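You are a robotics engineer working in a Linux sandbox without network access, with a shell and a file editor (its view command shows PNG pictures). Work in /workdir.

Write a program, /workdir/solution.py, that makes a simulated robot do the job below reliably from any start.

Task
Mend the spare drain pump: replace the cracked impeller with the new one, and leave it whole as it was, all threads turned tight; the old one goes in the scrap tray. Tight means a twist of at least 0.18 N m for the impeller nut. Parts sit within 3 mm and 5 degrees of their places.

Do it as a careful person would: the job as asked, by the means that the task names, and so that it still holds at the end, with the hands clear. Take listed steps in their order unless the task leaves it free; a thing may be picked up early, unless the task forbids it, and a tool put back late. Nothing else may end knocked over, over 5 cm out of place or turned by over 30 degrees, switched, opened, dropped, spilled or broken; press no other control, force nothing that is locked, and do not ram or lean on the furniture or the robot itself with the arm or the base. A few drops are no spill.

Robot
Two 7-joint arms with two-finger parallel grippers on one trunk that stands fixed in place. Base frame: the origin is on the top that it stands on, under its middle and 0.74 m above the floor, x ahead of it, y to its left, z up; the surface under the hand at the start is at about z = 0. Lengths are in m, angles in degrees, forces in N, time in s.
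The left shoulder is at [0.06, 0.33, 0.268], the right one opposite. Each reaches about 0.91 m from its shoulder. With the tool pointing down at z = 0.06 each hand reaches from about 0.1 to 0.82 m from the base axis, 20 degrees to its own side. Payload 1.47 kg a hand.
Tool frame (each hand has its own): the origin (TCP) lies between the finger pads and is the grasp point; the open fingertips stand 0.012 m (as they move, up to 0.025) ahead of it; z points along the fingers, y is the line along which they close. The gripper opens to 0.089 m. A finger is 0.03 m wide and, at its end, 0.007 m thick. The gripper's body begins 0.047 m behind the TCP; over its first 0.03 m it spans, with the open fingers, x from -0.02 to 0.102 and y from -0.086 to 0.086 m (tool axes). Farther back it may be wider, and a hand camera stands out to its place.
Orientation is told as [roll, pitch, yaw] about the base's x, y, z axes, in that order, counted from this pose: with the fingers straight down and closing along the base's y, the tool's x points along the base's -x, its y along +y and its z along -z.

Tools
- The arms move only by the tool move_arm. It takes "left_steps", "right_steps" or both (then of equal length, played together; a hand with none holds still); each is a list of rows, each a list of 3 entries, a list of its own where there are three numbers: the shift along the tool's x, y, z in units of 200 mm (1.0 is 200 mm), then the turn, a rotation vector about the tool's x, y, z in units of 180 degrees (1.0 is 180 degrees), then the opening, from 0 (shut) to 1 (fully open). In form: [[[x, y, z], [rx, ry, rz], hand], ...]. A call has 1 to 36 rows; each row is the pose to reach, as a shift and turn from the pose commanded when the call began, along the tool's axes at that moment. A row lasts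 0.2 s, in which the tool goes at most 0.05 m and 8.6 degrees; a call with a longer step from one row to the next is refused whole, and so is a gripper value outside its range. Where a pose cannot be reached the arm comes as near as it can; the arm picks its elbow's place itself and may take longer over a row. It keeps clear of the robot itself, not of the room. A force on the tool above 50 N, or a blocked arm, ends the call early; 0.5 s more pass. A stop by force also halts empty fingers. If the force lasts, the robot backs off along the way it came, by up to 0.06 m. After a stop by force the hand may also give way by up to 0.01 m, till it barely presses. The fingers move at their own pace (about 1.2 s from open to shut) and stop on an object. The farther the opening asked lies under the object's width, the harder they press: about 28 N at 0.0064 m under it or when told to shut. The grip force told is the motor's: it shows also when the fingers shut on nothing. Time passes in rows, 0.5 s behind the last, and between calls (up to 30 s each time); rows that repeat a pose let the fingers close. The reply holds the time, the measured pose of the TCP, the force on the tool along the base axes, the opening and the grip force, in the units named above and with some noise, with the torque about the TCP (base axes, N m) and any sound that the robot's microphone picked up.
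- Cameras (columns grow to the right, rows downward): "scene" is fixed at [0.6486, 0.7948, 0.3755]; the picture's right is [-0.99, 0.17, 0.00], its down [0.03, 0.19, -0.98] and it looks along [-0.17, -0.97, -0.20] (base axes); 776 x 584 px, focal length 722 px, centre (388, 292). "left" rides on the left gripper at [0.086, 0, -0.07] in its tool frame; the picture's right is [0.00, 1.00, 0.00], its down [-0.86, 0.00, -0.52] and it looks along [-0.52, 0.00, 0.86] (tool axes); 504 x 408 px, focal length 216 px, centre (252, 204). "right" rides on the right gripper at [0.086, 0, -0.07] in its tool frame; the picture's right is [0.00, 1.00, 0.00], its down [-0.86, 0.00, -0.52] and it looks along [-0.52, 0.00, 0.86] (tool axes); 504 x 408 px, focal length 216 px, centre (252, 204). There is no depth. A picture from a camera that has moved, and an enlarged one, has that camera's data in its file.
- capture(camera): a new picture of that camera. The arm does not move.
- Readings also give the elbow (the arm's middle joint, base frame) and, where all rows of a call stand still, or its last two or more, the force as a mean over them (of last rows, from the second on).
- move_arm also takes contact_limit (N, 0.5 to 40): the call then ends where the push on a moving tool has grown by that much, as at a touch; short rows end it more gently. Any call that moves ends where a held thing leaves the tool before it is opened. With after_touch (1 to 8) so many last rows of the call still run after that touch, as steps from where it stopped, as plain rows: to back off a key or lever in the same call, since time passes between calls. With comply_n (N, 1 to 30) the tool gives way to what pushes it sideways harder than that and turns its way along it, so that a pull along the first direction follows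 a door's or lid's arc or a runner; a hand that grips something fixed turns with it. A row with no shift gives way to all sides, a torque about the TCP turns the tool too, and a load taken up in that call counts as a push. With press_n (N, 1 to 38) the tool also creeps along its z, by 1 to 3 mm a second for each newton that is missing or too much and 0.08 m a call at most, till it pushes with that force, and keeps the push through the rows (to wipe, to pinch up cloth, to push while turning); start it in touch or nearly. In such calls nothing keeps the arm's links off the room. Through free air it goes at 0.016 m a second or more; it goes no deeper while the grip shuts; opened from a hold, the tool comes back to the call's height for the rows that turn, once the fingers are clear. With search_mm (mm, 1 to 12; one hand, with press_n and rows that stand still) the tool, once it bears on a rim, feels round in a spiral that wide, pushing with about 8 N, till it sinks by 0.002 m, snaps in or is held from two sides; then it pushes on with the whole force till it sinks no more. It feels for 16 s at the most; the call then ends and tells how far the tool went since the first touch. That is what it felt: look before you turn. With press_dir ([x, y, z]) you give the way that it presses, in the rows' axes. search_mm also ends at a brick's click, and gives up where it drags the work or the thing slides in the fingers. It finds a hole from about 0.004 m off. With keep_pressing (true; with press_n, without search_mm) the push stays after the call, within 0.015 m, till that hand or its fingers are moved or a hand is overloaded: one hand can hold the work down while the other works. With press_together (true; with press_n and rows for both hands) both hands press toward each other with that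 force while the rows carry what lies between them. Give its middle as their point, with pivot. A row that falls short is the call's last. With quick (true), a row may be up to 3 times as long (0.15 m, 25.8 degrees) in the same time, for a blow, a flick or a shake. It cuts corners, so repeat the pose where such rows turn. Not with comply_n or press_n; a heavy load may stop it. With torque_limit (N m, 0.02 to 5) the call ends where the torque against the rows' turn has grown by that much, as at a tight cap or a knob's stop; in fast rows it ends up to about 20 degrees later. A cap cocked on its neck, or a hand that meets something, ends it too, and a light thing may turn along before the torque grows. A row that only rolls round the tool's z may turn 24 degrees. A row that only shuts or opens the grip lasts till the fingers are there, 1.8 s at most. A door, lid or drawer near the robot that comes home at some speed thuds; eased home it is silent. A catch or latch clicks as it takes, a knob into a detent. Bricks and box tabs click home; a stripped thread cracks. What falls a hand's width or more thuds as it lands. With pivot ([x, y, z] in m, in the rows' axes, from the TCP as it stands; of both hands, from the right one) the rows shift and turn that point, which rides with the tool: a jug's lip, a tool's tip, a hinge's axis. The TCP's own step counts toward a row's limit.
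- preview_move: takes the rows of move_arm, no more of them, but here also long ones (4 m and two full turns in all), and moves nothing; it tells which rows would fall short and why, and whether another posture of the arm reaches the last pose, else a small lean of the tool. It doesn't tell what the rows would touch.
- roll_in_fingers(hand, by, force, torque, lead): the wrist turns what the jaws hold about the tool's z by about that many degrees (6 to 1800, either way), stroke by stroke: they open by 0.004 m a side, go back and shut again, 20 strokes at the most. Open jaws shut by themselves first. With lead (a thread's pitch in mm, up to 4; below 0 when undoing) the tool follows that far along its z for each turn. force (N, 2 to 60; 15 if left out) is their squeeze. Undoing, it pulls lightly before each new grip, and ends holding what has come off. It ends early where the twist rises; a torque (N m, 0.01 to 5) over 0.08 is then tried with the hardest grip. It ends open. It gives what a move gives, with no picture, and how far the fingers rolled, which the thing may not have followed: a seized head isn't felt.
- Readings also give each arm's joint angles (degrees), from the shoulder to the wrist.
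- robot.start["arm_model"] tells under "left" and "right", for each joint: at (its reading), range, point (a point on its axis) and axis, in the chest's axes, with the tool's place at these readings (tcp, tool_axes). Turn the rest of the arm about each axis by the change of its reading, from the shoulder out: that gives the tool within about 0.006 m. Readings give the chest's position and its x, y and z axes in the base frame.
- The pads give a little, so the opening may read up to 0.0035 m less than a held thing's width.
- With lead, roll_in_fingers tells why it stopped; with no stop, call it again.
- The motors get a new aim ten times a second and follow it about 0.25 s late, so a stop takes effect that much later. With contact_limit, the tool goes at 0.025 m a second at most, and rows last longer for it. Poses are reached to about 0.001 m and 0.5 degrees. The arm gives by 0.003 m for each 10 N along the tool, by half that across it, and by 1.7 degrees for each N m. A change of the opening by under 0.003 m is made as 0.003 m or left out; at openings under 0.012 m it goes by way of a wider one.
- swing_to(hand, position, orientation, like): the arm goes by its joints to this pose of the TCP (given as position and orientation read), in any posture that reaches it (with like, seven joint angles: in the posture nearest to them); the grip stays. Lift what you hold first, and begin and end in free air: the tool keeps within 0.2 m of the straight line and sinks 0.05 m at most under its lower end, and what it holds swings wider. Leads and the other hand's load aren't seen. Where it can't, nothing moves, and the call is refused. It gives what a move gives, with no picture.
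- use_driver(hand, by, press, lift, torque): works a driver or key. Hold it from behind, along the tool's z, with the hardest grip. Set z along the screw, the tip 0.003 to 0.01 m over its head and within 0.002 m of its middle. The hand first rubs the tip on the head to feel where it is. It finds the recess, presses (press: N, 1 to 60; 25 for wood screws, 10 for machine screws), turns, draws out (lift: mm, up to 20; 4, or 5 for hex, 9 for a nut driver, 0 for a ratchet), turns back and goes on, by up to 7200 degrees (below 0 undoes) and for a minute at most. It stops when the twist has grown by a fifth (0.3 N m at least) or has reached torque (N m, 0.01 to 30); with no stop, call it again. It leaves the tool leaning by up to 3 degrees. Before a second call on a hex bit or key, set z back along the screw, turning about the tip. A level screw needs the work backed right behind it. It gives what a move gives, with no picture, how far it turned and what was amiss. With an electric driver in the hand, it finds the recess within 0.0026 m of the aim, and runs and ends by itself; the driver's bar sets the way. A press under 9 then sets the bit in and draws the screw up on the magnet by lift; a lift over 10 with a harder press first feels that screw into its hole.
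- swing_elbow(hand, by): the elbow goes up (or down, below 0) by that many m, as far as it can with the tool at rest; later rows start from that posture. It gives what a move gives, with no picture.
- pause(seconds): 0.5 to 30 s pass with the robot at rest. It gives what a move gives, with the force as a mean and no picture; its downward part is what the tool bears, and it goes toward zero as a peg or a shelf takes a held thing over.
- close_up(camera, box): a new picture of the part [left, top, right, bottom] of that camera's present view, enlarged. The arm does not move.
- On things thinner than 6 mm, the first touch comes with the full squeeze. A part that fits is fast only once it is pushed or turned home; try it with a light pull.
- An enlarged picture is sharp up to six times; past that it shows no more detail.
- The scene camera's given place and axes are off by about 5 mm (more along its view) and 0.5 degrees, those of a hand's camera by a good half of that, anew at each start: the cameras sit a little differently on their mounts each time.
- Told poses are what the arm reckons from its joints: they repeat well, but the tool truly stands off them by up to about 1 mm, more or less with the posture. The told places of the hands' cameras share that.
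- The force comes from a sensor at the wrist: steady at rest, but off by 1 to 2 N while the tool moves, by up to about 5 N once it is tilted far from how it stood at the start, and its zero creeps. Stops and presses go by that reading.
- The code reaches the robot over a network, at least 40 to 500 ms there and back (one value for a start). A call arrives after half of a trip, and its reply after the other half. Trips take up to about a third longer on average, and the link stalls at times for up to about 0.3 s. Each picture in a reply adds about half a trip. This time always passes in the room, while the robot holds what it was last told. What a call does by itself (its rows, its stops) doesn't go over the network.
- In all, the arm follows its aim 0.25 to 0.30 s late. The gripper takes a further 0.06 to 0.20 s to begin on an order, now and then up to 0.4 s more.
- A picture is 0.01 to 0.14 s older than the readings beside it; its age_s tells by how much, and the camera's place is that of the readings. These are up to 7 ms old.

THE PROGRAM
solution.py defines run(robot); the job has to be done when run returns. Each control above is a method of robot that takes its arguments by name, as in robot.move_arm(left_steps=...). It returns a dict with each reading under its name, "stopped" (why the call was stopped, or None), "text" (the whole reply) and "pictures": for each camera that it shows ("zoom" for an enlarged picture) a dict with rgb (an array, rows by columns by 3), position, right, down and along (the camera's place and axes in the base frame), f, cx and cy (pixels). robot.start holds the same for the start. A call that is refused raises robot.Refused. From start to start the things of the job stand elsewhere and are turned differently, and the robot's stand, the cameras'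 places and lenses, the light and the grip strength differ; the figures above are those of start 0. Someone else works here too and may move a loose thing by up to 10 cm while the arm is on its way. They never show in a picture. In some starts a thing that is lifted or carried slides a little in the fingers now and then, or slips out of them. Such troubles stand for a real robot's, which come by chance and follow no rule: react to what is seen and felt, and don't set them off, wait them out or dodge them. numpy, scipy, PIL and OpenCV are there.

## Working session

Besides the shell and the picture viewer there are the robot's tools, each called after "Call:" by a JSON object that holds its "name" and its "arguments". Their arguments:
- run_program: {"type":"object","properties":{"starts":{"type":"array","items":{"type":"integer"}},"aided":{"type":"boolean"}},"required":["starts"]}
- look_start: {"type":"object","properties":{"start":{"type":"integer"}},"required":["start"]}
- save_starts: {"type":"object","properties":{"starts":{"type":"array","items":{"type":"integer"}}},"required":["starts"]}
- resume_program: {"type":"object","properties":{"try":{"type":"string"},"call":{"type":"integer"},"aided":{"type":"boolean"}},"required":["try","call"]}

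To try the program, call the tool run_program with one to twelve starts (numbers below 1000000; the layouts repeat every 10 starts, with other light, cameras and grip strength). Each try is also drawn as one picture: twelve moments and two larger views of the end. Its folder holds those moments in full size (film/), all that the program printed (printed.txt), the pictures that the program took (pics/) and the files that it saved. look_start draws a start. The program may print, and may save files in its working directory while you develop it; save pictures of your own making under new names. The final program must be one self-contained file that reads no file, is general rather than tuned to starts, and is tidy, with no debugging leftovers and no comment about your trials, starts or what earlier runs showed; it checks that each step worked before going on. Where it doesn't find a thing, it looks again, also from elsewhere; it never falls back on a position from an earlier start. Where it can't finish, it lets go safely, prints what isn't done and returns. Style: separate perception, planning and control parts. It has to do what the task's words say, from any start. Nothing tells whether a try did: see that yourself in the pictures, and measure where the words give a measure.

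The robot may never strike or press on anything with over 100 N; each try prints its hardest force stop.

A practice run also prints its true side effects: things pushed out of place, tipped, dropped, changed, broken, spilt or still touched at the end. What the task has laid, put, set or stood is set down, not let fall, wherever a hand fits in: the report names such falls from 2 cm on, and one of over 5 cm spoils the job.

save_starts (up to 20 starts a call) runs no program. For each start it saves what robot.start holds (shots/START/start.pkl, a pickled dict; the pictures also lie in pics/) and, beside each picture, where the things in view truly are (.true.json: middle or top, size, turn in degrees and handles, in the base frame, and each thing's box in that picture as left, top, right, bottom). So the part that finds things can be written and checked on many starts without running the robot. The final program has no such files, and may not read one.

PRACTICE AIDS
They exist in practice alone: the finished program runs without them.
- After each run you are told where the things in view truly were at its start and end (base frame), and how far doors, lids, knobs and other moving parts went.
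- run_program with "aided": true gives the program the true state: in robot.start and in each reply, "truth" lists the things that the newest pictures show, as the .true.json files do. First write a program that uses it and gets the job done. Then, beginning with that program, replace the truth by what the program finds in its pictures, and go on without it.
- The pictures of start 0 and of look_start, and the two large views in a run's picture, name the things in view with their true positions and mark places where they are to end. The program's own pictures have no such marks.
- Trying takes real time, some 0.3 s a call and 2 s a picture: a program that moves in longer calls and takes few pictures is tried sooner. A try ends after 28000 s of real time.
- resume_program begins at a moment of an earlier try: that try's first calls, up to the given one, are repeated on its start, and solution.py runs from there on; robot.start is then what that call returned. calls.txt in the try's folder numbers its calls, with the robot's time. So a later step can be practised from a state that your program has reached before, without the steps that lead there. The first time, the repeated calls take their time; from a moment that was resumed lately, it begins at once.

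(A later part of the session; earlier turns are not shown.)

```bash
cd /workdir; sed -n '/=== nut_off/,/=== fit_plate/p' runs/066_start165/log.txt | grep -v "regrip\|is_nut_held\|run_down" | cut -c1-230
```

```text
=== nut_off call 75 t 105.9
 77 112.5 l travel<approach<pick 27 p 0.1298 0.0779 0.2369 o -0.3 -0.2 105.5 F 0.0 -0.3 0.0 Tz -0.01 w 0.0888 g 0.0 q 46 -48 23 151 17 75 -17 ez 0.5 | 
 78 113.7 l raise_elbow<travel<approach 0 p 0.1303 0.0788 0.2365 o -0.2 0.0 105.6 F 0.1 -0.2 0.2 Tz 0.0 w 0.0888 g 0.1 q 68 -44 5 152 4 72 -4 ez 0.52 |  left hand out of reach, approached as far as the arm can: row 1
      measure impeller nut [  0.1301   0.0801   0.149  179.5894] 0.85 true None
 80 115.9 l grip<pick<remove 3 p 0.1302 0.0795 0.2007 o -0.2 0.0 105.6 F 0.0 -0.3 0.2 Tz -0.01 w 0.048 g 0.0 q 68 -43 6 157 4 66 -4 ez 0.52 | 
 81 117.7 l grip<pick<remove 6 contact=5 p 0.1303 0.0795 0.177 o 0.3 0.1 105.6 F 0.2 -0.4 0.1 Tz -0.01 w 0.048 g 0.1 q 68 -41 6 160 5 61 -4 ez 0.52 | 
 82 119.2 l grip<pick<remove 1 p 0.1303 0.0795 0.1768 o 0.3 0.1 105.6 F 0.4 0.0 0.3 Tz -0.02 w 0.0252 g 27.8 q 68 -41 6 160 5 61 -4 ez 0.52 | 
102 196.5 l undo_nut<pick<remove 5 contact=5 p 0.1299 0.08 0.1916 o 0.1 0.2 -134.3 F -0.3 -0.5 -0.5 Tz -0.01 w 0.0252 g 0.1 q 34 -52 35 157 28 71 94 ez 0.48 | 
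103 198.0 l lift<pick<remove 4 p 0.1298 0.08 0.207 o 0.1 0.2 -134.3 F -0.2 -0.2 -0.7 Tz 0.0 w 0.0252 g 27.9 q 34 -52 34 155 27 74 94 ez 0.48 | 
104 198.8 l lift<pick<remove 1 p 0.1298 0.0805 0.232 o 0.0 -0.3 -134.3 F -0.3 -0.3 -0.7 Tz -0.01 w 0.0252 g 28.2 q 34 -53 32 152 26 78 94 ez 0.48 | 
      hold [ 0.0005 -0.      0.0357] 74.0 0.0 change [ 0.0005 -0.      0.0076] 0.0 [np.float64(0.86)] true None
!! near spots 1
107 205.5 l travel<set_down<set_aside 16 p 0.4204 0.3901 0.198 o 0.3 -0.3 -170.7 F -0.2 -0.6 0.5 Tz -0.01 w 0.0 g 19.7 q 13 -19 -21 140 -8 58 6 ez 0.56 | stopped in row 14 (left hand): the held thing left the tool; the commanded p
108 207.7 l check_grip<travel<set_down 2 p 0.4188 0.3898 0.2385 o -0.1 0.1 -170.8 F 0.0 -0.3 -0.1 Tz -0.01 w 0.0883 g 0.0 q 13 -22 -20 136 -8 65 7 ez 0.56 | 
Trouble: the impeller nut slipped from the fingers.
      suspects impeller nut [0.364 0.236 0.003 0.   ] [0.352 0.224 0.003 0.   ] [0.38  0.24  0.003 0.   ] true None
      measure impeller nut [  0.3613   0.2315   0.     263.4426] 0.81 true None
=== scrap_impeller call 110 t 207.7
112 216.4 l travel<approach<pick 20 p 0.13 0.0793 0.2255 o -0.1 0.1 105.4 F 0.0 -0.4 0.1 Tz 0.0 w 0.0883 g 0.0 q 60 -45 12 153 9 71 -9 ez 0.51 | 
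      measure cracked impeller [  0.1304   0.0793   0.125  240.074 ] 0.64 true None
114 223.2 l grip<pick<scrap_impeller 3 p 0.1304 0.0792 0.1902 o 0.0 0.1 105.5 F -0.2 -0.5 -0.1 Tz -0.01 w 0.0485 g 0.1 q 60 -43 13 158 10 64 -9 ez 0.52 | 
115 225.1 l grip<pick<scrap_impeller 6 contact=5 p 0.13 0.0795 0.1659 o 0.0 0.1 105.5 F -0.2 -0.5 0.0 Tz -0.01 w 0.0485 g 0.0 q 60 -41 14 162 11 59 -9 ez 0.52 | 
116 226.5 l grip<pick<scrap_impeller 1 p 0.13 0.0797 0.1656 o 0.0 0.1 105.9 F -0.1 -0.4 0.1 Tz -0.01 w 0.0269 g 27.8 q 60 -41 14 162 11 59 -9 ez 0.52 | 
117 228.1 l lift<pick<scrap_impeller 5 p 0.1302 0.0796 0.1822 o 0.0 0.1 106.0 F -0.3 -0.6 -0.6 Tz -0.01 w 0.0269 g 28.1 q 60 -43 14 160 10 63 -9 ez 0.52 | 
118 228.9 l lift<pick<scrap_impeller 1 p 0.1305 0.0798 0.206 o 0.2 -0.4 105.5 F -0.1 -0.5 -0.5 Tz -0.01 w 0.0269 g 28.1 q 61 -43 12 156 9 68 -9 ez 0.52 | 
      hold [0.0004 0.     0.0402] 143.1 0.0 change [ 0.0004  0.     -0.0007] 8.6 [np.float64(0.47)] true None
121 231.8 l travel<scrap_impeller<_attempt 9 p 0.1925 -0.1507 0.1648 o -0.2 0.2 135.3 F 0.1 -0.3 -0.1 Tz 0.0 w 0.0269 g 27.9 q 52 10 24 116 -5 54 34 ez 0.55 | 
      tray [  0.1913  -0.1504   0.     168.3722] [np.float64(0.61)]
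124 234.1 l travel<set_down<scrap_impeller 6 p 0.1907 -0.1502 0.104 o 0.3 0.1 135.3 F 0.2 -0.3 -0.4 Tz -0.01 w 0.0269 g 28.1 q 52 16 23 120 -8 45 36 ez 0.54 | 
      hold [ 0.0005 -0.      0.0405] 134.8 0.0 change [ 0.0001 -0.      0.0003] -8.3 [np.float64(0.49)] true None
126 235.3 l set_down<scrap_impeller<_attempt 1 p 0.1903 -0.1502 0.0635 o -0.2 0.0 135.3 F -0.2 -0.2 0.2 Tz -0.01 w 0.0269 g 28.1 q 54 21 22 122 -12 40 39 ez 0.53 | 
127 237.2 l lower<set_down<scrap_impeller 7 contact=4 p 0.1909 -0.1497 0.0447 o -0.2 0.0 135.3 F -0.1 -0.3 0.5 Tz 0.0 w 0.0269 g 28.0 q 54 23 21 122 -14 37 40 ez 0.52 | stopped in row 6 (left hand): the force on the tool changed b
128 239.1 l release<set_down<scrap_impeller 3 p 0.1918 -0.1494 0.1047 o -0.2 0.0 135.3 F 0.1 -0.5 -0.2 Tz 0.0 w 0.0485 g 0.1 q 52 16 23 120 -9 46 36 ez 0.54 | 
      suspects cracked impeller [ 0.1906 -0.1497  0.0037 39.1642] [ 0.2185 -0.1422  0.0035 -0.412 ] [ 0.1788 -0.1618  0.003  40.0066] true None
      measure cracked impeller [  0.1911  -0.1498   0.004  209.8271] 0.67 true None
=== fit_impeller call 130 t 239.1
132 246.5 l travel<approach<pick 17 p 0.0031 -0.1686 0.1019 o 0.1 0.2 43.6 F 0.0 -0.8 0.1 Tz -0.01 w 0.0883 g 0.1 q 60 19 38 119 -16 46 -28 ez 0.53 | 
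      measure new impeller [ 0.0005 -0.1708  0.     61.6752] 0.81 true None
135 248.5 l travel<approach<pick 4 p 0.0003 -0.1707 0.1013 o 0.1 0.2 43.2 F -0.2 -0.2 -0.3 Tz -0.01 w 0.0883 g 0.0 q 61 20 38 119 -17 46 -28 ez 0.53 | 
      measure new impeller [ 0.0004 -0.1708 -0.     61.6664] 0.79 true None
137 250.6 l grip<pick<take 3 p 0.0001 -0.1711 0.0653 o -0.1 -0.2 43.2 F -0.1 -0.1 0.0 Tz 0.0 w 0.0485 g 0.0 q 63 24 35 119 -21 42 -25 ez 0.52 | 
138 252.4 l grip<pick<take 6 contact=5 p 0.0005 -0.1702 0.0408 o 0.0 -0.2 43.2 F -0.2 -0.2 0.2 Tz -0.01 w 0.0485 g 0.0 q 64 27 34 120 -24 40 -23 ez 0.51 | 
139 253.8 l grip<pick<take 1 p 0.0005 -0.1702 0.0407 o -0.1 -0.2 43.2 F -0.1 0.0 0.5 Tz -0.01 w 0.0271 g 28.0 q 64 27 34 120 -24 40 -23 ez 0.51 | 
140 255.2 l lift<pick<take 4 p 0.001 -0.171 0.0573 o -0.1 0.3 43.2 F -0.4 -0.3 -0.2 Tz -0.01 w 0.0271 g 27.7 q 63 25 35 120 -22 41 -25 ez 0.51 | 
141 256.0 l lift<pick<take 1 p 0.0004 -0.1705 0.0809 o 0.1 0.2 43.3 F -0.2 -0.3 -0.1 Tz 0.0 w 0.0271 g 28.1 q 61 22 37 119 -19 44 -27 ez 0.52 | 
      hold [0.0007 0.     0.0395] 18.4 0.0 change [ 0.0007 -0.     -0.0013] -0.0 [np.float64(0.63)] true None
144 261.1 l travel<bring<fit 20 p 0.1288 0.0796 0.2316 o -0.4 -0.2 161.1 F -0.2 -0.6 -0.3 Tz -0.01 w 0.0271 g 27.9 q 42 -49 26 152 20 76 36 ez 0.5 | 
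145 262.2 l raise_elbow<travel<bring 0 p 0.1295 0.0798 0.2318 o -0.3 -0.2 161.2 F -0.1 -0.4 -0.2 Tz -0.01 w 0.0271 g 27.6 q 57 -45 14 152 10 72 45 ez 0.51 |  left hand out of reach, approached as far as the arm can: row 1
      hold [ 0.0009 -0.      0.0403] 18.9 0.0 change [ 0.0002 -0.      0.0008] 0.5 [np.float64(0.64)] true None
147 263.4 l bring<fit<fit_impeller 1 p 0.1293 0.0798 0.2079 o -0.2 -0.1 160.7 F 0.0 -0.3 0.2 Tz -0.02 w 0.0271 g 27.8 q 58 -44 14 156 10 68 45 ez 0.51 | 
148 269.3 l lower<goes_home<ease_in 31 contact=4 p 0.13 0.0793 0.1713 o 0.1 0.0 160.7 F 0.6 -0.2 -0.5 Tz 0.0 w 0.0271 g 28.0 q 59 -42 15 161 12 61 45 ez 0.52 | stopped in row 27 (left hand): the force on the tool changed by as muc
      hold [ 0.0009 -0.      0.0394] 18.5 0.0 change [ 0.0001  0.     -0.0009] -0.5 [np.float64(0.7)] true None
150 274.6 l wiggle<ease_in<fit 22 press_n=6 torque_=0.15 p 0.1297 0.0793 0.1657 o 0.2 0.4 160.6 F 1.5 0.2 4.1 Tz -0.02 w 0.0271 g 28.1 q 58 -42 16 162 12 59 45 ez 0.52 | 
151 276.0 l lower<goes_home<ease_in 3 contact=4 p 0.1298 0.0795 0.1657 o 0.0 0.1 160.6 F 2.8 -1.2 0.2 Tz 0.01 w 0.0271 g 28.0 q 58 -41 16 161 12 59 45 ez 0.52 | stopped in row 3 (left hand): the force on the tool changed by as muc
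152 277.4 l fit<fit_impeller<_attempt 4 press_n=8 p 0.1298 0.0794 0.1657 o 0.0 0.1 160.6 F 1.4 1.5 6.9 Tz 0.02 w 0.0271 g 27.7 q 58 -42 16 161 12 59 45 ez 0.52 | 
153 278.2 l relax<release<leave_seated 1 p 0.1298 0.0794 0.1657 o 0.0 0.1 160.6 F 2.4 -0.9 2.0 Tz 0.0 w 0.0271 g 28.2 q 58 -42 16 161 12 59 45 ez 0.52 | 
154 280.1 l release<leave_seated<fit 3 p 0.1295 0.0807 0.2246 o -0.1 -0.2 161.1 F 0.0 -0.2 0.0 Tz -0.02 w 0.048 g 0.1 q 57 -45 14 153 11 71 45 ez 0.51 | 
      measure new impeller [  0.1303   0.0797   0.125  179.6422] 0.73 true None
=== fit_nut call 155 t 280.1
!! crowded by ['strainer']
157 284.2 l regain_posture<travel<approach 12 p 0.4395 0.3297 0.2982 o -0.1 0.0 -124.7 F 0.2 -0.2 0.1 Tz -0.01 w 0.048 g 0.1 q 21 -20 -18 125 -6 75 61 ez 0.56 | 
158 287.0 l swing<unwind<regain_posture 0 p 0.44 0.3302 0.4199 o 0.0 0.1 -180.0 F -0.1 -0.2 0.1 Tz -0.02 w 0.048 g 0.1 q 0 -16 0 102 0 94 0 ez 0.56 | 
=== move_away call 158 t 287.0
160 291.5 l travel<approach<pick 14 p 0.3289 0.3149 0.1182 o -0.1 -0.3 176.8 F -0.2 -0.2 0.1 Tz -0.01 w 0.0888 g 0.0 q 2 -31 2 165 1 47 -1 ez 0.55 | 
      measure strainer [  0.3214   0.3031  -0.0068 252.8865  -0.17     0.6485] 0.21 true None
      suspects strainer [0.263  0.3108 0.0023 0.    ] [0.2229 0.4535 0.0027 0.003 ] [0.1073 0.4358 0.0026 0.0003] true None
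      measure strainer [  0.2596   0.3104   0.     252.9249] 0.55 true None
      measure strainer [  0.214    0.4363   0.0094 252.8856   0.8076   1.074 ] 0.28 true None
      measure upturned strainer [  0.1097   0.4378   0.     252.887 ] 0.23 true None
167 304.1 l travel<search<approach 5 p 0.3291 0.3151 0.3 o -0.1 -0.1 176.8 F -0.1 -0.4 0.4 Tz -0.01 w 0.0888 g 0.0 q 2 -42 1 140 1 82 -1 ez 0.52 | 
      suspects strainer [0.177  0.1313 0.1438 0.0016] [0.192  0.1429 0.155  0.0111] [ 0.262   0.311   0.0028 -0.    ] true None
      measure strainer [  0.1777   0.1311   0.1452 252.8853  -6.0399  -0.3853] 0.42 true None
      measure strainer [  0.1768   0.1306   0.1446 252.8855  -6.0467  -0.0207] 0.45 true None
      measure strainer [  0.2596   0.3102   0.     252.8809] 0.55 true None
173 320.9 l travel<search<approach 8 p 0.3308 0.3152 0.3005 o 0.1 -0.2 -63.0 F -0.3 0.0 0.0 Tz -0.01 w 0.0888 g 0.1 q -30 -46 23 140 17 84 101 ez 0.5 | 
174 322.1 l raise_elbow<travel<search 0 p 0.3305 0.3151 0.3004 o 0.0 -0.3 -63.4 F -0.3 -0.1 0.2 Tz -0.01 w 0.0888 g 0.1 q -10 -42 9 140 6 82 112 ez 0.52 |  left hand out of reach, approached as far as the arm can: row 1
      suspects strainer [ 0.3377 -0.5014  0.0032  0.0015] [0.2605 0.3129 0.0027 0.    ] [ 0.3429 -0.5499  0.0035 -0.0008] true None
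      measure strainer [  0.2595   0.3114  -0.     252.8869] 0.63 true None
178 333.6 l travel<approach<pick 25 p 0.2708 0.3105 0.1197 o 0.2 -12.0 174.6 F 0.4 -0.8 0.5 Tz -0.02 w 0.0888 g 0.2 q 24 -36 -20 164 -12 63 11 ez 0.53 | 
      measure strainer [  0.2593   0.3104   0.     255.6206] 0.64 true None
180 339.6 l grip<pick<take 3 p 0.2634 0.3101 0.0839 o 0.1 -11.9 174.7 F 0.0 -0.4 0.5 Tz -0.03 w 0.06 g 0.1 q 24 -32 -21 169 -13 54 10 ez 0.54 | 
181 341.4 l grip<pick<take 6 contact=5 p 0.2589 0.3108 0.0606 o 0.1 -11.9 174.7 F 0.2 -0.5 0.3 Tz -0.02 w 0.06 g 0.1 q 24 -28 -22 171 -14 48 10 ez 0.55 | 
182 342.8 l grip<pick<take 1 p 0.2587 0.3106 0.0606 o 0.0 -12.0 174.8 F 0.4 -0.6 0.2 Tz -0.04 w 0.0389 g 27.8 q 24 -28 -22 171 -14 48 10 ez 0.55 | 
183 344.2 l lift<pick<take 4 p 0.2576 0.3103 0.0769 o 0.0 -12.0 174.8 F 0.2 -0.5 -0.8 Tz -0.03 w 0.0389 g 28.1 q 23 -32 -21 170 -14 53 11 ez 0.54 | 
184 345.0 l lift<pick<take 1 p 0.2629 0.31 0.1003 o 0.0 -12.0 174.8 F 0.2 -0.4 -0.9 Tz -0.01 w 0.0389 g 28.5 q 23 -35 -20 168 -13 59 11 ez 0.54 | 
      hold [ 0.0138 -0.      0.0587] 81.0 -12.0 change [ 0.0003 -0.     -0.0004] -0.0 [np.float64(0.75)] true None
187 350.2 l travel<set_down<move_away 19 p 0.037 -0.1704 0.1181 o -0.1 -12.0 146.5 F 0.4 -0.7 -1.1 Tz -0.01 w 0.0389 g 27.7 q 58 22 34 112 -2 57 58 ez 0.52 | 
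      hold [ 0.0139 -0.      0.0585] 81.0 -12.0 change [ 0.0001  0.     -0.0001] -0.0 [np.float64(0.74)] true None
189 351.3 l set_down<move_away<_attempt 1 p 0.028 -0.1641 0.0774 o -0.1 -12.0 146.6 F 0.2 -0.2 -0.5 Tz -0.01 w 0.0389 g 28.1 q 59 25 33 115 -4 51 60 ez 0.52 | 
190 353.1 l lower<set_down<move_away 7 contact=4 p 0.0282 -0.1648 0.0609 o 0.0 -11.9 146.5 F 0.1 0.3 0.8 Tz 0.0 w 0.0389 g 27.8 q 60 27 32 116 -5 48 60 ez 0.51 | stopped in row 6 (left hand): the force on the tool changed by as mu
191 354.7 l release<set_down<move_away 3 p 0.0391 -0.1705 0.1193 o 0.0 -11.9 146.5 F 0.1 -0.3 0.5 Tz -0.02 w 0.0595 g 0.1 q 58 21 34 112 -2 57 58 ez 0.53 | 
Trouble: no fitting pose is in reach.
      suspects impeller nut [ 0.108 -0.024  0.003  0.   ] [ 0.124 -0.024  0.003  0.   ] [ 0.152 -0.028  0.003  0.   ] true None
      measure impeller nut [  0.0943  -0.0154   0.0028 263.4415  -0.6571   0.2728] 0.0 true None
      measure impeller nut [  0.1416  -0.028    0.     263.4424] 0.0 true None
      measure impeller nut [  0.166   -0.0424   0.     263.4432] 0.0 true None
197 381.6 l travel<search<find 18 p 0.3624 0.2298 0.2999 o -0.1 -0.2 161.6 F -0.3 -0.1 0.2 Tz 0.0 w 0.0888 g 0.0 q 28 -32 -7 134 -4 78 4 ez 0.55 | 
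      suspects impeller nut [0.36  0.232 0.003 0.   ] [0.1179 0.0397 0.149  0.    ] [0.1339 0.0397 0.155  0.    ] true None
      measure impeller nut [  0.3613   0.2318   0.     263.4442] 0.73 true None
201 393.1 l travel<approach<pick 25 p 0.3602 0.2421 0.0892 o -0.1 -12.1 -78.1 F -0.5 0.5 -0.1 Tz 0.0 w 0.0888 g 0.0 q 5 -18 7 163 25 33 93 ez 0.56 | 
      measure impeller nut [  0.3619   0.2319   0.     263.4438] 0.91 true None
203 398.9 l grip<pick<take 3 p 0.3616 0.2353 0.0536 o -0.1 -12.1 -78.1 F -0.5 0.6 -0.2 Tz 0.01 w 0.0487 g 0.1 q 8 -10 8 163 30 24 90 ez 0.57 | 
204 400.7 l grip<pick<take 6 contact=5 p 0.3629 0.2309 0.0304 o -0.1 -12.2 -78.0 F -0.8 1.2 0.0 Tz 0.02 w 0.0487 g 0.1 q 10 -4 8 162 37 19 85 ez 0.56 | 
205 402.1 l grip<pick<take 1 p 0.363 0.2309 0.0308 o 0.0 -12.0 -78.1 F -0.8 -0.3 1.2 Tz 0.02 w 0.0252 g 28.1 q 10 -4 8 162 36 19 86 ez 0.56 | 
206 403.8 l lift<pick<take 5 p 0.362 0.2312 0.0458 o 0.0 -12.0 -78.1 F -0.7 0.5 -0.6 Tz 0.01 w 0.0252 g 27.9 q 9 -8 8 163 32 22 89 ez 0.56 | 
207 404.7 l lift<pick<take 1 p 0.3606 0.2362 0.0701 o 0.0 -12.0 -78.1 F -0.7 0.5 -0.6 Tz 0.01 w 0.0252 g 28.2 q 7 -14 8 163 28 28 92 ez 0.56 | 
      hold [ 0.0077 -0.      0.0291] -18.5 -12.0 change [ 0.0006 -0.     -0.0004] -0.0 [np.float64(0.78)] true None
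210 409.5 l travel<set_down<set_aside 9 p 0.3366 0.2931 0.0886 o -0.1 -11.8 -129.4 F -0.1 -0.2 -0.3 Tz -0.01 w 0.0252 g 28.2 q 5 -18 -4 159 11 46 44 ez 0.56 | 
      hold [ 0.0077 -0.      0.0296] -18.5 -12.0 change [-0.      0.      0.0005] -0.0 [np.float64(0.8)] true None
212 410.6 l set_down<set_aside<bring 1 p 0.3299 0.2838 0.0485 o -0.1 -11.8 -129.3 F -0.3 0.3 -0.2 Tz 0.0 w 0.0252 g 28.0 q 7 -11 -3 162 15 36 42 ez 0.57 | 
213 412.6 l lower<set_down<set_aside 8 contact=4 p 0.3292 0.2841 0.0306 o -0.1 -11.8 -129.3 F 0.0 -0.3 -0.1 Tz -0.01 w 0.0252 g 28.1 q 8 -7 -3 163 18 32 40 ez 0.57 | stopped in row 7 (left hand): the force on the tool changed by a
214 414.2 l release<set_down<set_aside 3 p 0.3366 0.2939 0.0905 o 0.2 -12.0 -129.4 F -0.1 0.2 0.1 Tz 0.0 w 0.0485 g 0.0 q 5 -18 -4 159 12 46 44 ez 0.56 | 
216 417.5 l travel<approach<pick 5 p 0.3302 0.2847 0.088 o -0.1 -0.1 -129.6 F -0.4 -0.1 0.1 Tz 0.0 w 0.0883 g 0.0 q 5 -25 6 166 4 38 57 ez 0.56 | 
      measure impeller nut [  0.3299   0.2853   0.     212.0266] 0.91 true None
218 424.2 l grip<pick<take 3 p 0.3292 0.2852 0.0515 o -0.2 -0.2 -129.6 F -0.2 -0.3 -0.1 Tz 0.0 w 0.0485 g 0.1 q 4 -16 6 168 4 28 57 ez 0.56 | 
219 426.0 l grip<pick<take 6 contact=5 p 0.3303 0.285 0.0279 o -0.1 -0.2 -129.5 F -0.1 -0.1 0.0 Tz -0.01 w 0.0485 g 0.0 q 4 -10 6 168 3 22 58 ez 0.57 | 
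220 427.4 l grip<pick<take 1 p 0.3305 0.2851 0.0277 o 0.0 -0.1 -129.5 F -0.1 0.0 0.1 Tz 0.0 w 0.0252 g 27.7 q 4 -10 6 168 3 21 58 ez 0.57 | 
221 429.1 l lift<pick<take 5 p 0.3294 0.2852 0.0442 o 0.0 -0.1 -129.5 F 0.0 -0.1 -0.5 Tz -0.01 w 0.0252 g 27.7 q 4 -14 6 168 4 26 57 ez 0.57 | 
222 429.9 l lift<pick<take 1 p 0.3292 0.2854 0.0678 o 0.0 -0.1 -129.5 F -0.2 0.0 -0.7 Tz 0.0 w 0.0252 g 27.8 q 4 -21 6 168 4 33 57 ez 0.56 | 
      hold [ 0.0003 -0.      0.0271] -18.5 0.0 change [ 0.0003 -0.     -0.001 ] 0.0 [np.float64(0.84)] true None
225 433.2 l travel<bring<start_nut 12 p 0.1288 0.0788 0.2176 o 0.1 0.1 -134.4 F -0.2 -0.3 -0.4 Tz -0.01 w 0.0252 g 28.1 q 31 -54 35 153 29 77 92 ez 0.48 | 
226 434.5 l raise_elbow<travel<bring 0 p 0.1296 0.0789 0.2175 o 0.0 0.3 -134.3 F -0.3 -0.3 -0.8 Tz -0.01 w 0.0252 g 27.8 q 55 -45 17 154 12 70 109 ez 0.51 |  left hand out of reach, approached as far as the arm can: row 1
      hold [ 0.0006 -0.      0.0271] -18.5 0.0 change [0.0003 0.     0.    ] 0.0 [np.float64(0.82)] true None
228 435.5 l bring<start_nut<fit_nut 1 p 0.1296 0.0791 0.1936 o 0.1 0.3 -134.3 F 0.0 0.3 -0.3 Tz -0.01 w 0.0252 g 27.6 q 56 -44 17 158 12 65 109 ez 0.51 | 
229 438.1 l lower<start_nut<fit_nut 11 contact=4 p 0.1298 0.079 0.1829 o 0.0 0.3 -134.3 F -0.1 -0.3 0.3 Tz -0.02 w 0.0252 g 28.2 q 56 -43 17 159 13 63 109 ez 0.52 | stopped in row 10 (left hand): the force on the tool changed by a
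230 445.3 l start_nut<fit_nut<_attempt 33 torque_=0.2 p 0.1308 0.0792 0.1818 o 0.1 -0.1 -14.6 F -0.2 0.2 3.2 Tz -0.01 w 0.0252 g 27.6 q 109 -48 -32 158 -26 67 -97 ez 0.5 | 
249 512.8 l release<leave_seated<fit_nut 3 p 0.1294 0.0797 0.2372 o -0.2 0.0 -12.8 F -0.2 -0.3 0.2 Tz 0.0 w 0.0485 g 0.2 q 109 -50 -27 151 -21 77 -97 ez 0.49 | 
      measure impeller nut [  0.1299   0.0797   0.149  179.5899] 0.84 true None
=== fit_plate call 250 t 512.8
```

```bash
cd /workdir; for s in 171 162; do echo "---- $s"; grep -B22 -A22 "missed the" runs/066_start$s/log.txt | cut -c1-210; done
```

```text
---- 171
173 366.9 l travel<approach<pick 14 p 0.3291 0.2092 0.1189 o 0.0 -0.2 156.1 F 0.3 0.6 -0.9 Tz 0.01 w 0.0885 g 0.1 q 12 -26 14 160 8 45 -6 ez 0.55 | 
      measure strainer [  0.3306   0.2099   0.     232.5784] 0.82 true None
175 369.8 l grip<pick<take 3 p 0.3312 0.2092 0.0831 o -0.1 0.0 156.1 F 0.2 0.7 -0.9 Tz 0.02 w 0.0605 g 0.2 q 11 -19 14 162 8 36 -5 ez 0.56 | 
176 372.1 l grip<pick<take 7 contact=5 p 0.3303 0.2096 0.0582 o -0.1 -0.1 156.2 F 0.0 0.7 -1.2 Tz 0.02 w 0.0605 g 0.0 q 10 -14 15 164 7 30 -5 ez 0.56 | 
177 374.5 l grip<pick<take 1 p 0.3303 0.2096 0.0583 o -0.1 0.0 156.2 F -0.8 0.5 0.8 Tz 0.07 w 0.0386 g 27.3 q 10 -14 15 164 7 30 -5 ez 0.56 | 
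178 376.2 l lift<pick<take 4 p 0.3302 0.2099 0.0741 o -0.1 0.0 156.2 F 0.5 0.9 -2.1 Tz 0.01 w 0.0386 g 27.6 q 11 -17 15 163 8 34 -5 ez 0.56 | 
179 377.5 l lift<pick<take 1 p 0.3305 0.2105 0.0986 o 0.4 0.2 155.7 F 0.3 0.2 -2.3 Tz 0.02 w 0.0386 g 27.0 q 12 -22 13 162 8 40 -7 ez 0.56 | 
      hold [0.0001 0.     0.0578] 76.5 0.0 change [ 0.0001  0.     -0.0005] -0.0 [np.float64(0.73)] true None
182 381.5 l travel<set_down<move_away 3 p 0.3148 0.1643 0.1178 o 0.2 0.1 147.2 F 0.5 0.8 -2.3 Tz 0.01 w 0.0386 g 27.3 q 17 -24 17 159 10 44 -7 ez 0.56 | 
      hold [ 0.0003 -0.      0.0581] 76.5 0.0 change [ 0.0002 -0.      0.0003] -0.0 [np.float64(0.74)] true None
184 383.5 l set_down<move_away<_attempt 1 p 0.3145 0.1651 0.0761 o 0.2 0.2 147.3 F 0.0 0.7 -2.3 Tz 0.02 w 0.0386 g 27.4 q 16 -16 18 162 9 34 -7 ez 0.56 | 
185 385.8 l lower<set_down<move_away 7 contact=4 p 0.3153 0.1649 0.0583 o -0.1 -0.2 146.8 F -0.6 1.1 1.1 Tz 0.08 w 0.0386 g 27.4 q 16 -12 19 162 8 30 -6 ez 0.56 | stopped in row 7 (left hand): the force on the 
186 387.8 l release<set_down<move_away 3 p 0.3148 0.1648 0.1187 o -0.1 -0.1 146.7 F 0.4 0.6 -1.2 Tz 0.01 w 0.0605 g 0.1 q 17 -24 17 159 9 44 -7 ez 0.56 | 
Trouble: no fitting pose is in reach.
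      suspects impeller nut [0.392 0.312 0.003 0.   ] [0.    0.236 0.003 0.   ] [0.392 0.296 0.003 0.   ] true None
      measure impeller nut [  0.3905   0.3157   0.     312.0125] 0.84 true None
190 398.3 l travel<approach<pick 10 p 0.3906 0.316 0.0881 o 0.0 0.0 177.6 F 0.3 0.7 -0.7 Tz 0.02 w 0.0889 g 0.0 q -2 -12 5 156 2 36 -1 ez 0.56 | 
      measure impeller nut [  0.3904   0.3144   0.     312.0105] 0.92 true None
192 405.5 l grip<pick<take 3 p 0.3897 0.3144 0.0519 o -0.1 -0.2 177.5 F 0.3 0.7 -0.6 Tz 0.02 w 0.0488 g 0.0 q -2 -5 5 157 1 28 0 ez 0.56 | 
193 407.6 l grip<pick<take 6 contact=5 p 0.3912 0.3146 0.0283 o -0.1 -0.1 177.6 F 0.1 0.4 -0.9 Tz 0.02 w 0.0488 g 0.2 q -3 0 5 157 0 23 0 ez 0.56 | 
194 409.6 l grip<pick<take 1 p 0.3907 0.3145 0.0278 o -0.1 -0.1 177.5 F -0.2 0.6 -0.7 Tz 0.02 w 0.0 g 22.9 q -3 0 5 157 0 23 0 ez 0.56 | 
195 412.0 l grip<pick<take 3 p 0.3897 0.3145 0.0879 o -0.1 0.0 177.5 F 0.5 0.4 -1.4 Tz 0.01 w 0.0484 g 0.1 q -2 -12 5 156 2 36 -1 ez 0.57 | 
Trouble: the fingers missed the impeller nut.
197 416.1 l travel<approach<pick 6 p 0.3908 0.3145 0.0878 o 0.0 -0.2 177.5 F 0.3 0.8 -0.9 Tz 0.01 w 0.0885 g 0.0 q -2 -12 5 156 2 36 -1 ez 0.57 | 
      measure impeller nut [  0.386    0.3199   0.     312.0107] 0.0 true None
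      suspects impeller nut [0.376 0.26  0.003 0.   ] [0.38  0.276 0.003 0.   ] [0.392 0.26  0.003 0.   ] true None
      measure impeller nut [  0.3751   0.2613   0.     312.0083] 0.91 true None
!! crowded by ['strainer']
202 433.0 l regain_posture<travel<approach 7 p 0.44 0.3308 0.3003 o 0.3 0.0 179.7 F 0.4 0.6 -1.1 Tz 0.02 w 0.0885 g 0.1 q -3 -19 3 124 1 75 -1 ez 0.56 | 
203 434.7 l swing<unwind<regain_posture 0 p 0.4395 0.33 0.4195 o -0.2 0.1 -179.8 F 0.5 0.7 -0.8 Tz 0.02 w 0.0885 g 0.1 q 0 -16 0 102 0 94 0 ez 0.56 | 
=== move_away call 203 t 434.7
205 439.4 l travel<approach<pick 15 p 0.3138 0.1644 0.12 o 0.0 -0.1 146.9 F 0.2 0.7 -1.1 Tz 0.01 w 0.0885 g 0.0 q 16 -24 18 159 10 45 -8 ez 0.56 | 
      measure strainer [  0.3154   0.1647   0.     225.423 ] 0.85 true None
207 442.6 l grip<pick<take 3 p 0.315 0.164 0.0829 o 0.4 -0.2 147.0 F 0.5 0.4 -1.0 Tz 0.01 w 0.0605 g 0.0 q 15 -17 19 161 10 36 -8 ez 0.56 | 
208 445.0 l grip<pick<take 7 contact=5 p 0.3153 0.1646 0.0583 o 0.0 0.2 147.0 F 0.2 0.4 -0.9 Tz 0.02 w 0.0605 g 0.1 q 14 -12 20 162 9 29 -6 ez 0.56 | 
209 446.8 l grip<pick<take 1 p 0.3149 0.1646 0.0586 o 0.0 0.2 147.0 F 0.1 1.1 -0.6 Tz 0.03 w 0.0386 g 27.7 q 15 -12 20 162 9 30 -6 ez 0.56 | 
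210 448.6 l lift<pick<take 4 p 0.3158 0.1646 0.0743 o 0.0 0.2 147.0 F 0.3 0.4 -2.4 Tz 0.01 w 0.0386 g 27.5 q 15 -16 20 162 10 34 -7 ez 0.56 | 
211 449.7 l lift<pick<take 1 p 0.3152 0.1644 0.0988 o 0.0 0.1 147.0 F 0.6 0.6 -1.7 Tz 0.01 w 0.0386 g 27.5 q 16 -20 19 160 10 40 -8 ez 0.56 | 
      hold [0.0003 0.     0.058 ] 78.3 0.0 change [ 0.0003  0.     -0.0003] -0.0 [np.float64(0.76)] true None
214 456.0 l travel<set_down<move_away 15 p 0.0589 -0.165 0.1188 o 0.3 -0.2 149.7 F 0.4 0.4 -1.7 Tz 0.01 w 0.0386 g 27.8 q 47 18 45 120 -16 48 72 ez 0.54 | 
      hold [ 0.001  -0.      0.0583] 78.3 0.0 change [ 0.0007 -0.      0.0003] 0.0 [np.float64(0.85)] true None
216 458.2 l set_down<move_away<_attempt 1 p 0.0588 -0.1639 0.0764 o 0.1 -0.2 150.0 F 0.4 0.8 -2.5 Tz 0.01 w 0.0386 g 27.9 q 48 23 43 121 -23 44 76 ez 0.52 | 
217 460.7 l lower<set_down<move_away 8 contact=4 p 0.0598 -0.165 0.0582 o 0.0 -0.2 150.0 F 0.2 0.5 -1.4 Tz 0.02 w 0.0386 g 28.2 q 50 26 41 121 -25 42 78 ez 0.52 | stopped in row 8 (left hand): the force on the 
218 462.8 l release<set_down<move_away 3 p 0.06 -0.1646 0.1185 o 0.1 -0.1 150.0 F 0.7 0.6 -1.2 Tz 0.01 w 0.0605 g 0.1 q 46 18 46 120 -17 49 72 ez 0.54 | 
Trouble: no fitting pose is in reach.
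---- 162
181 357.6 l lift<pick<take 4 p 0.33 0.2994 0.0743 o 0.1 0.0 173.5 F -0.6 0.1 -1.7 Tz -0.01 w 0.0393 g 27.9 q 4 -22 3 168 2 35 -2 ez 0.56 | 
182 358.6 l lift<pick<take 1 p 0.3294 0.2995 0.0985 o -0.4 0.3 174.0 F -0.4 -0.1 -1.2 Tz -0.01 w 0.0393 g 28.0 q 4 -28 4 167 2 41 -1 ez 0.55 | 
      hold [-0.0002  0.      0.0581] 77.5 0.0 change [-0.0002  0.     -0.0002] -0.0 [np.float64(0.8)] true None
185 366.9 l travel<set_down<move_away 29 p -0.0008 -0.1801 0.1167 o -0.2 -0.1 23.3 F -0.6 0.2 -1.5 Tz -0.01 w 0.0387 g 28.2 q 59 21 41 116 -18 50 -47 ez 0.53 | 
      hold [-0.0003  0.      0.0574] 77.5 0.0 change [-0.0001  0.     -0.0007] -0.0 [np.float64(0.75)] true None
187 369.4 l set_down<move_away<_attempt 1 p -0.0001 -0.1793 0.0758 o -0.2 -0.1 23.4 F -0.5 0.3 -1.2 Tz -0.01 w 0.0387 g 28.0 q 61 25 38 117 -22 44 -44 ez 0.52 | 
188 371.5 l lower<set_down<move_away 7 contact=4 p -0.0002 -0.1802 0.0583 o 0.0 -0.1 23.3 F -0.6 0.3 -1.0 Tz -0.01 w 0.0387 g 27.6 q 62 28 37 117 -24 43 -43 ez 0.51 | stopped in row 6 (left hand): the force on 
189 374.3 l release<set_down<move_away 3 p -0.0003 -0.1804 0.1171 o 0.0 -0.1 23.4 F -0.6 0.0 -0.5 Tz -0.01 w 0.0603 g 0.0 q 58 21 41 115 -18 50 -47 ez 0.53 | 
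Trouble: no fitting pose is in reach.
      suspects impeller nut [ 0.172 -0.02   0.003  0.   ] [ 0.156 -0.028  0.003  0.   ] [ 0.196 -0.02   0.003  0.   ] true None
      measure impeller nut [  0.1719  -0.0119   0.0032 327.3736  -0.3453  -0.5781] 0.0 true None
      measure impeller nut [  0.1495  -0.044    0.     327.3739] 0.0 true None
      measure impeller nut [  0.201   -0.013    0.0029 327.3727  -0.048   -0.2233] 0.0 true None
195 403.1 l travel<search<find 30 p 0.3917 0.4038 0.3007 o 0.1 -0.3 -167.3 F -0.2 -0.2 0.0 Tz -0.02 w 0.0888 g 0.0 q -6 -27 -5 130 -2 77 3 ez 0.55 | 
      suspects impeller nut [0.392 0.404 0.003 0.   ] [0.228 0.104 0.003 0.   ] [0.224 0.072 0.003 0.   ] true None
      measure impeller nut [  0.3906   0.4049   0.     327.3729] 0.78 true None
199 412.8 l travel<approach<pick 9 p 0.3923 0.4041 0.089 o 0.0 -0.1 -167.5 F -1.4 -0.2 -0.4 Tz -0.01 w 0.0888 g 0.2 q -6 -10 -7 154 -2 36 2 ez 0.57 | 
      measure impeller nut [  0.39     0.4045   0.     327.3717] 0.94 true None
201 420.5 l grip<pick<take 3 p 0.3907 0.4048 0.0519 o -0.4 0.0 -167.4 F -0.3 0.3 -0.6 Tz -0.02 w 0.0477 g 0.1 q -6 -4 -7 156 -2 28 2 ez 0.56 | 
202 422.6 l grip<pick<take 6 contact=5 p 0.3905 0.4046 0.0283 o 0.0 0.0 -167.4 F -0.5 0.2 -0.2 Tz -0.01 w 0.0477 g 0.0 q -5 1 -7 156 0 23 0 ez 0.56 | 
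203 424.4 l grip<pick<take 1 p 0.3904 0.4047 0.0283 o 0.0 0.0 -167.4 F -0.4 0.4 -0.3 Tz -0.01 w 0.0 g 23.0 q -5 1 -7 156 0 23 0 ez 0.56 | 
204 426.8 l grip<pick<take 3 p 0.39 0.4046 0.0876 o 0.0 0.1 -167.0 F -0.1 0.0 -0.3 Tz -0.01 w 0.0483 g 0.1 q -6 -11 -7 154 -2 36 2 ez 0.57 | 
Trouble: the fingers missed the impeller nut.
206 430.9 l travel<approach<pick 6 p 0.3903 0.4045 0.0882 o 0.0 0.0 -167.1 F -0.4 0.2 -0.3 Tz -0.01 w 0.0885 g 0.0 q -6 -11 -7 154 -2 36 2 ez 0.57 | 
      measure impeller nut [  0.3748   0.418    0.     327.3718] 0.0 true None
      suspects impeller nut [0.312 0.356 0.003 0.   ] [0.328 0.356 0.003 0.   ] true None
      measure impeller nut [  0.3104   0.3553   0.     327.3719] 0.88 true None
211 446.0 l travel<approach<pick 6 p 0.3099 0.3552 0.0879 o -0.2 0.5 -174.0 F -0.6 0.3 -0.1 Tz -0.02 w 0.0885 g 0.0 q -3 -31 -3 171 -3 40 2 ez 0.55 | 
      measure impeller nut [  0.3107   0.356    0.     327.3715] 0.94 true None
213 454.7 l grip<pick<take 3 p 0.31 0.3558 0.0516 o -0.2 -0.3 -174.5 F -0.5 0.0 -0.3 Tz -0.02 w 0.0483 g 0.0 q -3 -22 -4 172 -3 30 2 ez 0.56 | 
214 456.8 l grip<pick<take 6 contact=5 p 0.3111 0.3556 0.0284 o -0.2 -0.2 -174.5 F -0.2 0.1 -0.2 Tz -0.02 w 0.0483 g 0.1 q -3 -14 -4 173 -3 22 2 ez 0.57 | 
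215 458.4 l grip<pick<take 1 p 0.3112 0.3558 0.0286 o 0.3 0.2 -174.1 F -0.3 0.5 0.0 Tz -0.02 w 0.0255 g 27.6 q -2 -14 -4 173 -2 22 1 ez 0.56 | 
216 460.3 l lift<pick<take 5 p 0.3111 0.356 0.044 o 0.3 0.2 -174.1 F -0.5 0.3 -0.5 Tz -0.02 w 0.0255 g 27.7 q -3 -19 -4 173 -3 26 2 ez 0.56 | 
217 461.4 l lift<pick<take 1 p 0.3105 0.3566 0.0683 o -0.3 -0.2 -174.1 F -0.4 0.1 -0.5 Tz -0.02 w 0.0255 g 28.1 q -3 -26 -4 172 -3 34 2 ez 0.56 | 
      hold [0.0002 0.     0.0277] 141.6 0.0 change [ 0.0002 -0.     -0.0003] -0.0 [np.float64(0.88)] true None
220 465.6 l travel<bring<start_nut 12 p 0.1296 0.081 0.2201 o 0.1 0.3 -134.2 F 0.2 -0.1 -0.4 Tz -0.02 w 0.0255 g 28.1 q 17 -64 43 152 38 86 82 ez 0.43 | 
221 467.2 l raise_elbow<travel<bring 0 p 0.13 0.0805 0.2196 o 0.0 0.1 -134.2 F -0.5 0.2 -0.4 Tz -0.01 w 0.0255 g 28.0 q 53 -46 18 154 14 71 107 ez 0.51 |  left hand out of reach, approached as far as the arm ca
      hold [0.     0.     0.0276] 141.6 0.0 change [-0.0001  0.     -0.0001] -0.0 [np.float64(0.85)] true None
223 468.8 l bring<start_nut<fit_nut 1 p 0.1306 0.0802 0.1948 o 0.0 0.1 -134.3 F -0.6 0.6 -0.7 Tz -0.02 w 0.0255 g 27.8 q 53 -45 19 158 15 66 107 ez 0.51 | 
224 471.6 l lower<start_nut<fit_nut 11 contact=4 p 0.1304 0.0803 0.1836 o 0.0 0.1 -134.3 F -0.1 0.3 -0.1 Tz -0.01 w 0.0255 g 27.8 q 53 -44 20 159 15 64 106 ez 0.51 | stopped in row 9 (left hand): the force on t
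225 479.1 l start_nut<fit_nut<_attempt 33 torque_=0.2 p 0.1303 0.0803 0.1827 o 0.0 0.2 -14.3 F -0.8 1.5 3.7 Tz 0.01 w 0.0255 g 27.8 q 107 -47 -30 158 -23 67 -99 ez 0.5 | 
226 480.1 l is_nut_held_down<start_nut<fit_nut 1 p 0.1303 0.0803 0.1827 o 0.0 0.2 -14.3 F 0.8 -3.3 -6.1 Tz 0.0 w 0.0255 g 27.5 q 107 -48 -30 158 -23 67 -99 ez 0.5 | 
227 485.6 l regrip<run_down_nut<fit_nut 14 p 0.1306 0.0805 0.1787 o 0.1 -0.1 -134.2 F 0.4 0.2 0.2 Tz 0.01 w 0.0255 g 27.8 q 52 -44 21 160 16 63 106 ez 0.51 | 
228 488.9 l run_down_nut<fit_nut<_attempt 12 torque_=0.2 p 0.1299 0.0804 0.1777 o 0.1 0.2 -14.4 F -1.2 1.4 2.7 Tz 0.02 w 0.0252 g 28.0 q 106 -47 -30 159 -24 66 -99 ez 0.5 | 
229 493.6 l regrip<run_down_nut<fit_nut 14 p 0.1298 0.0801 0.1781 o 0.0 0.1 -134.3 F -0.1 -0.5 0.0 Tz 0.01 w 0.0252 g 27.2 q 53 -44 21 160 16 63 106 ez 0.51 | 
```

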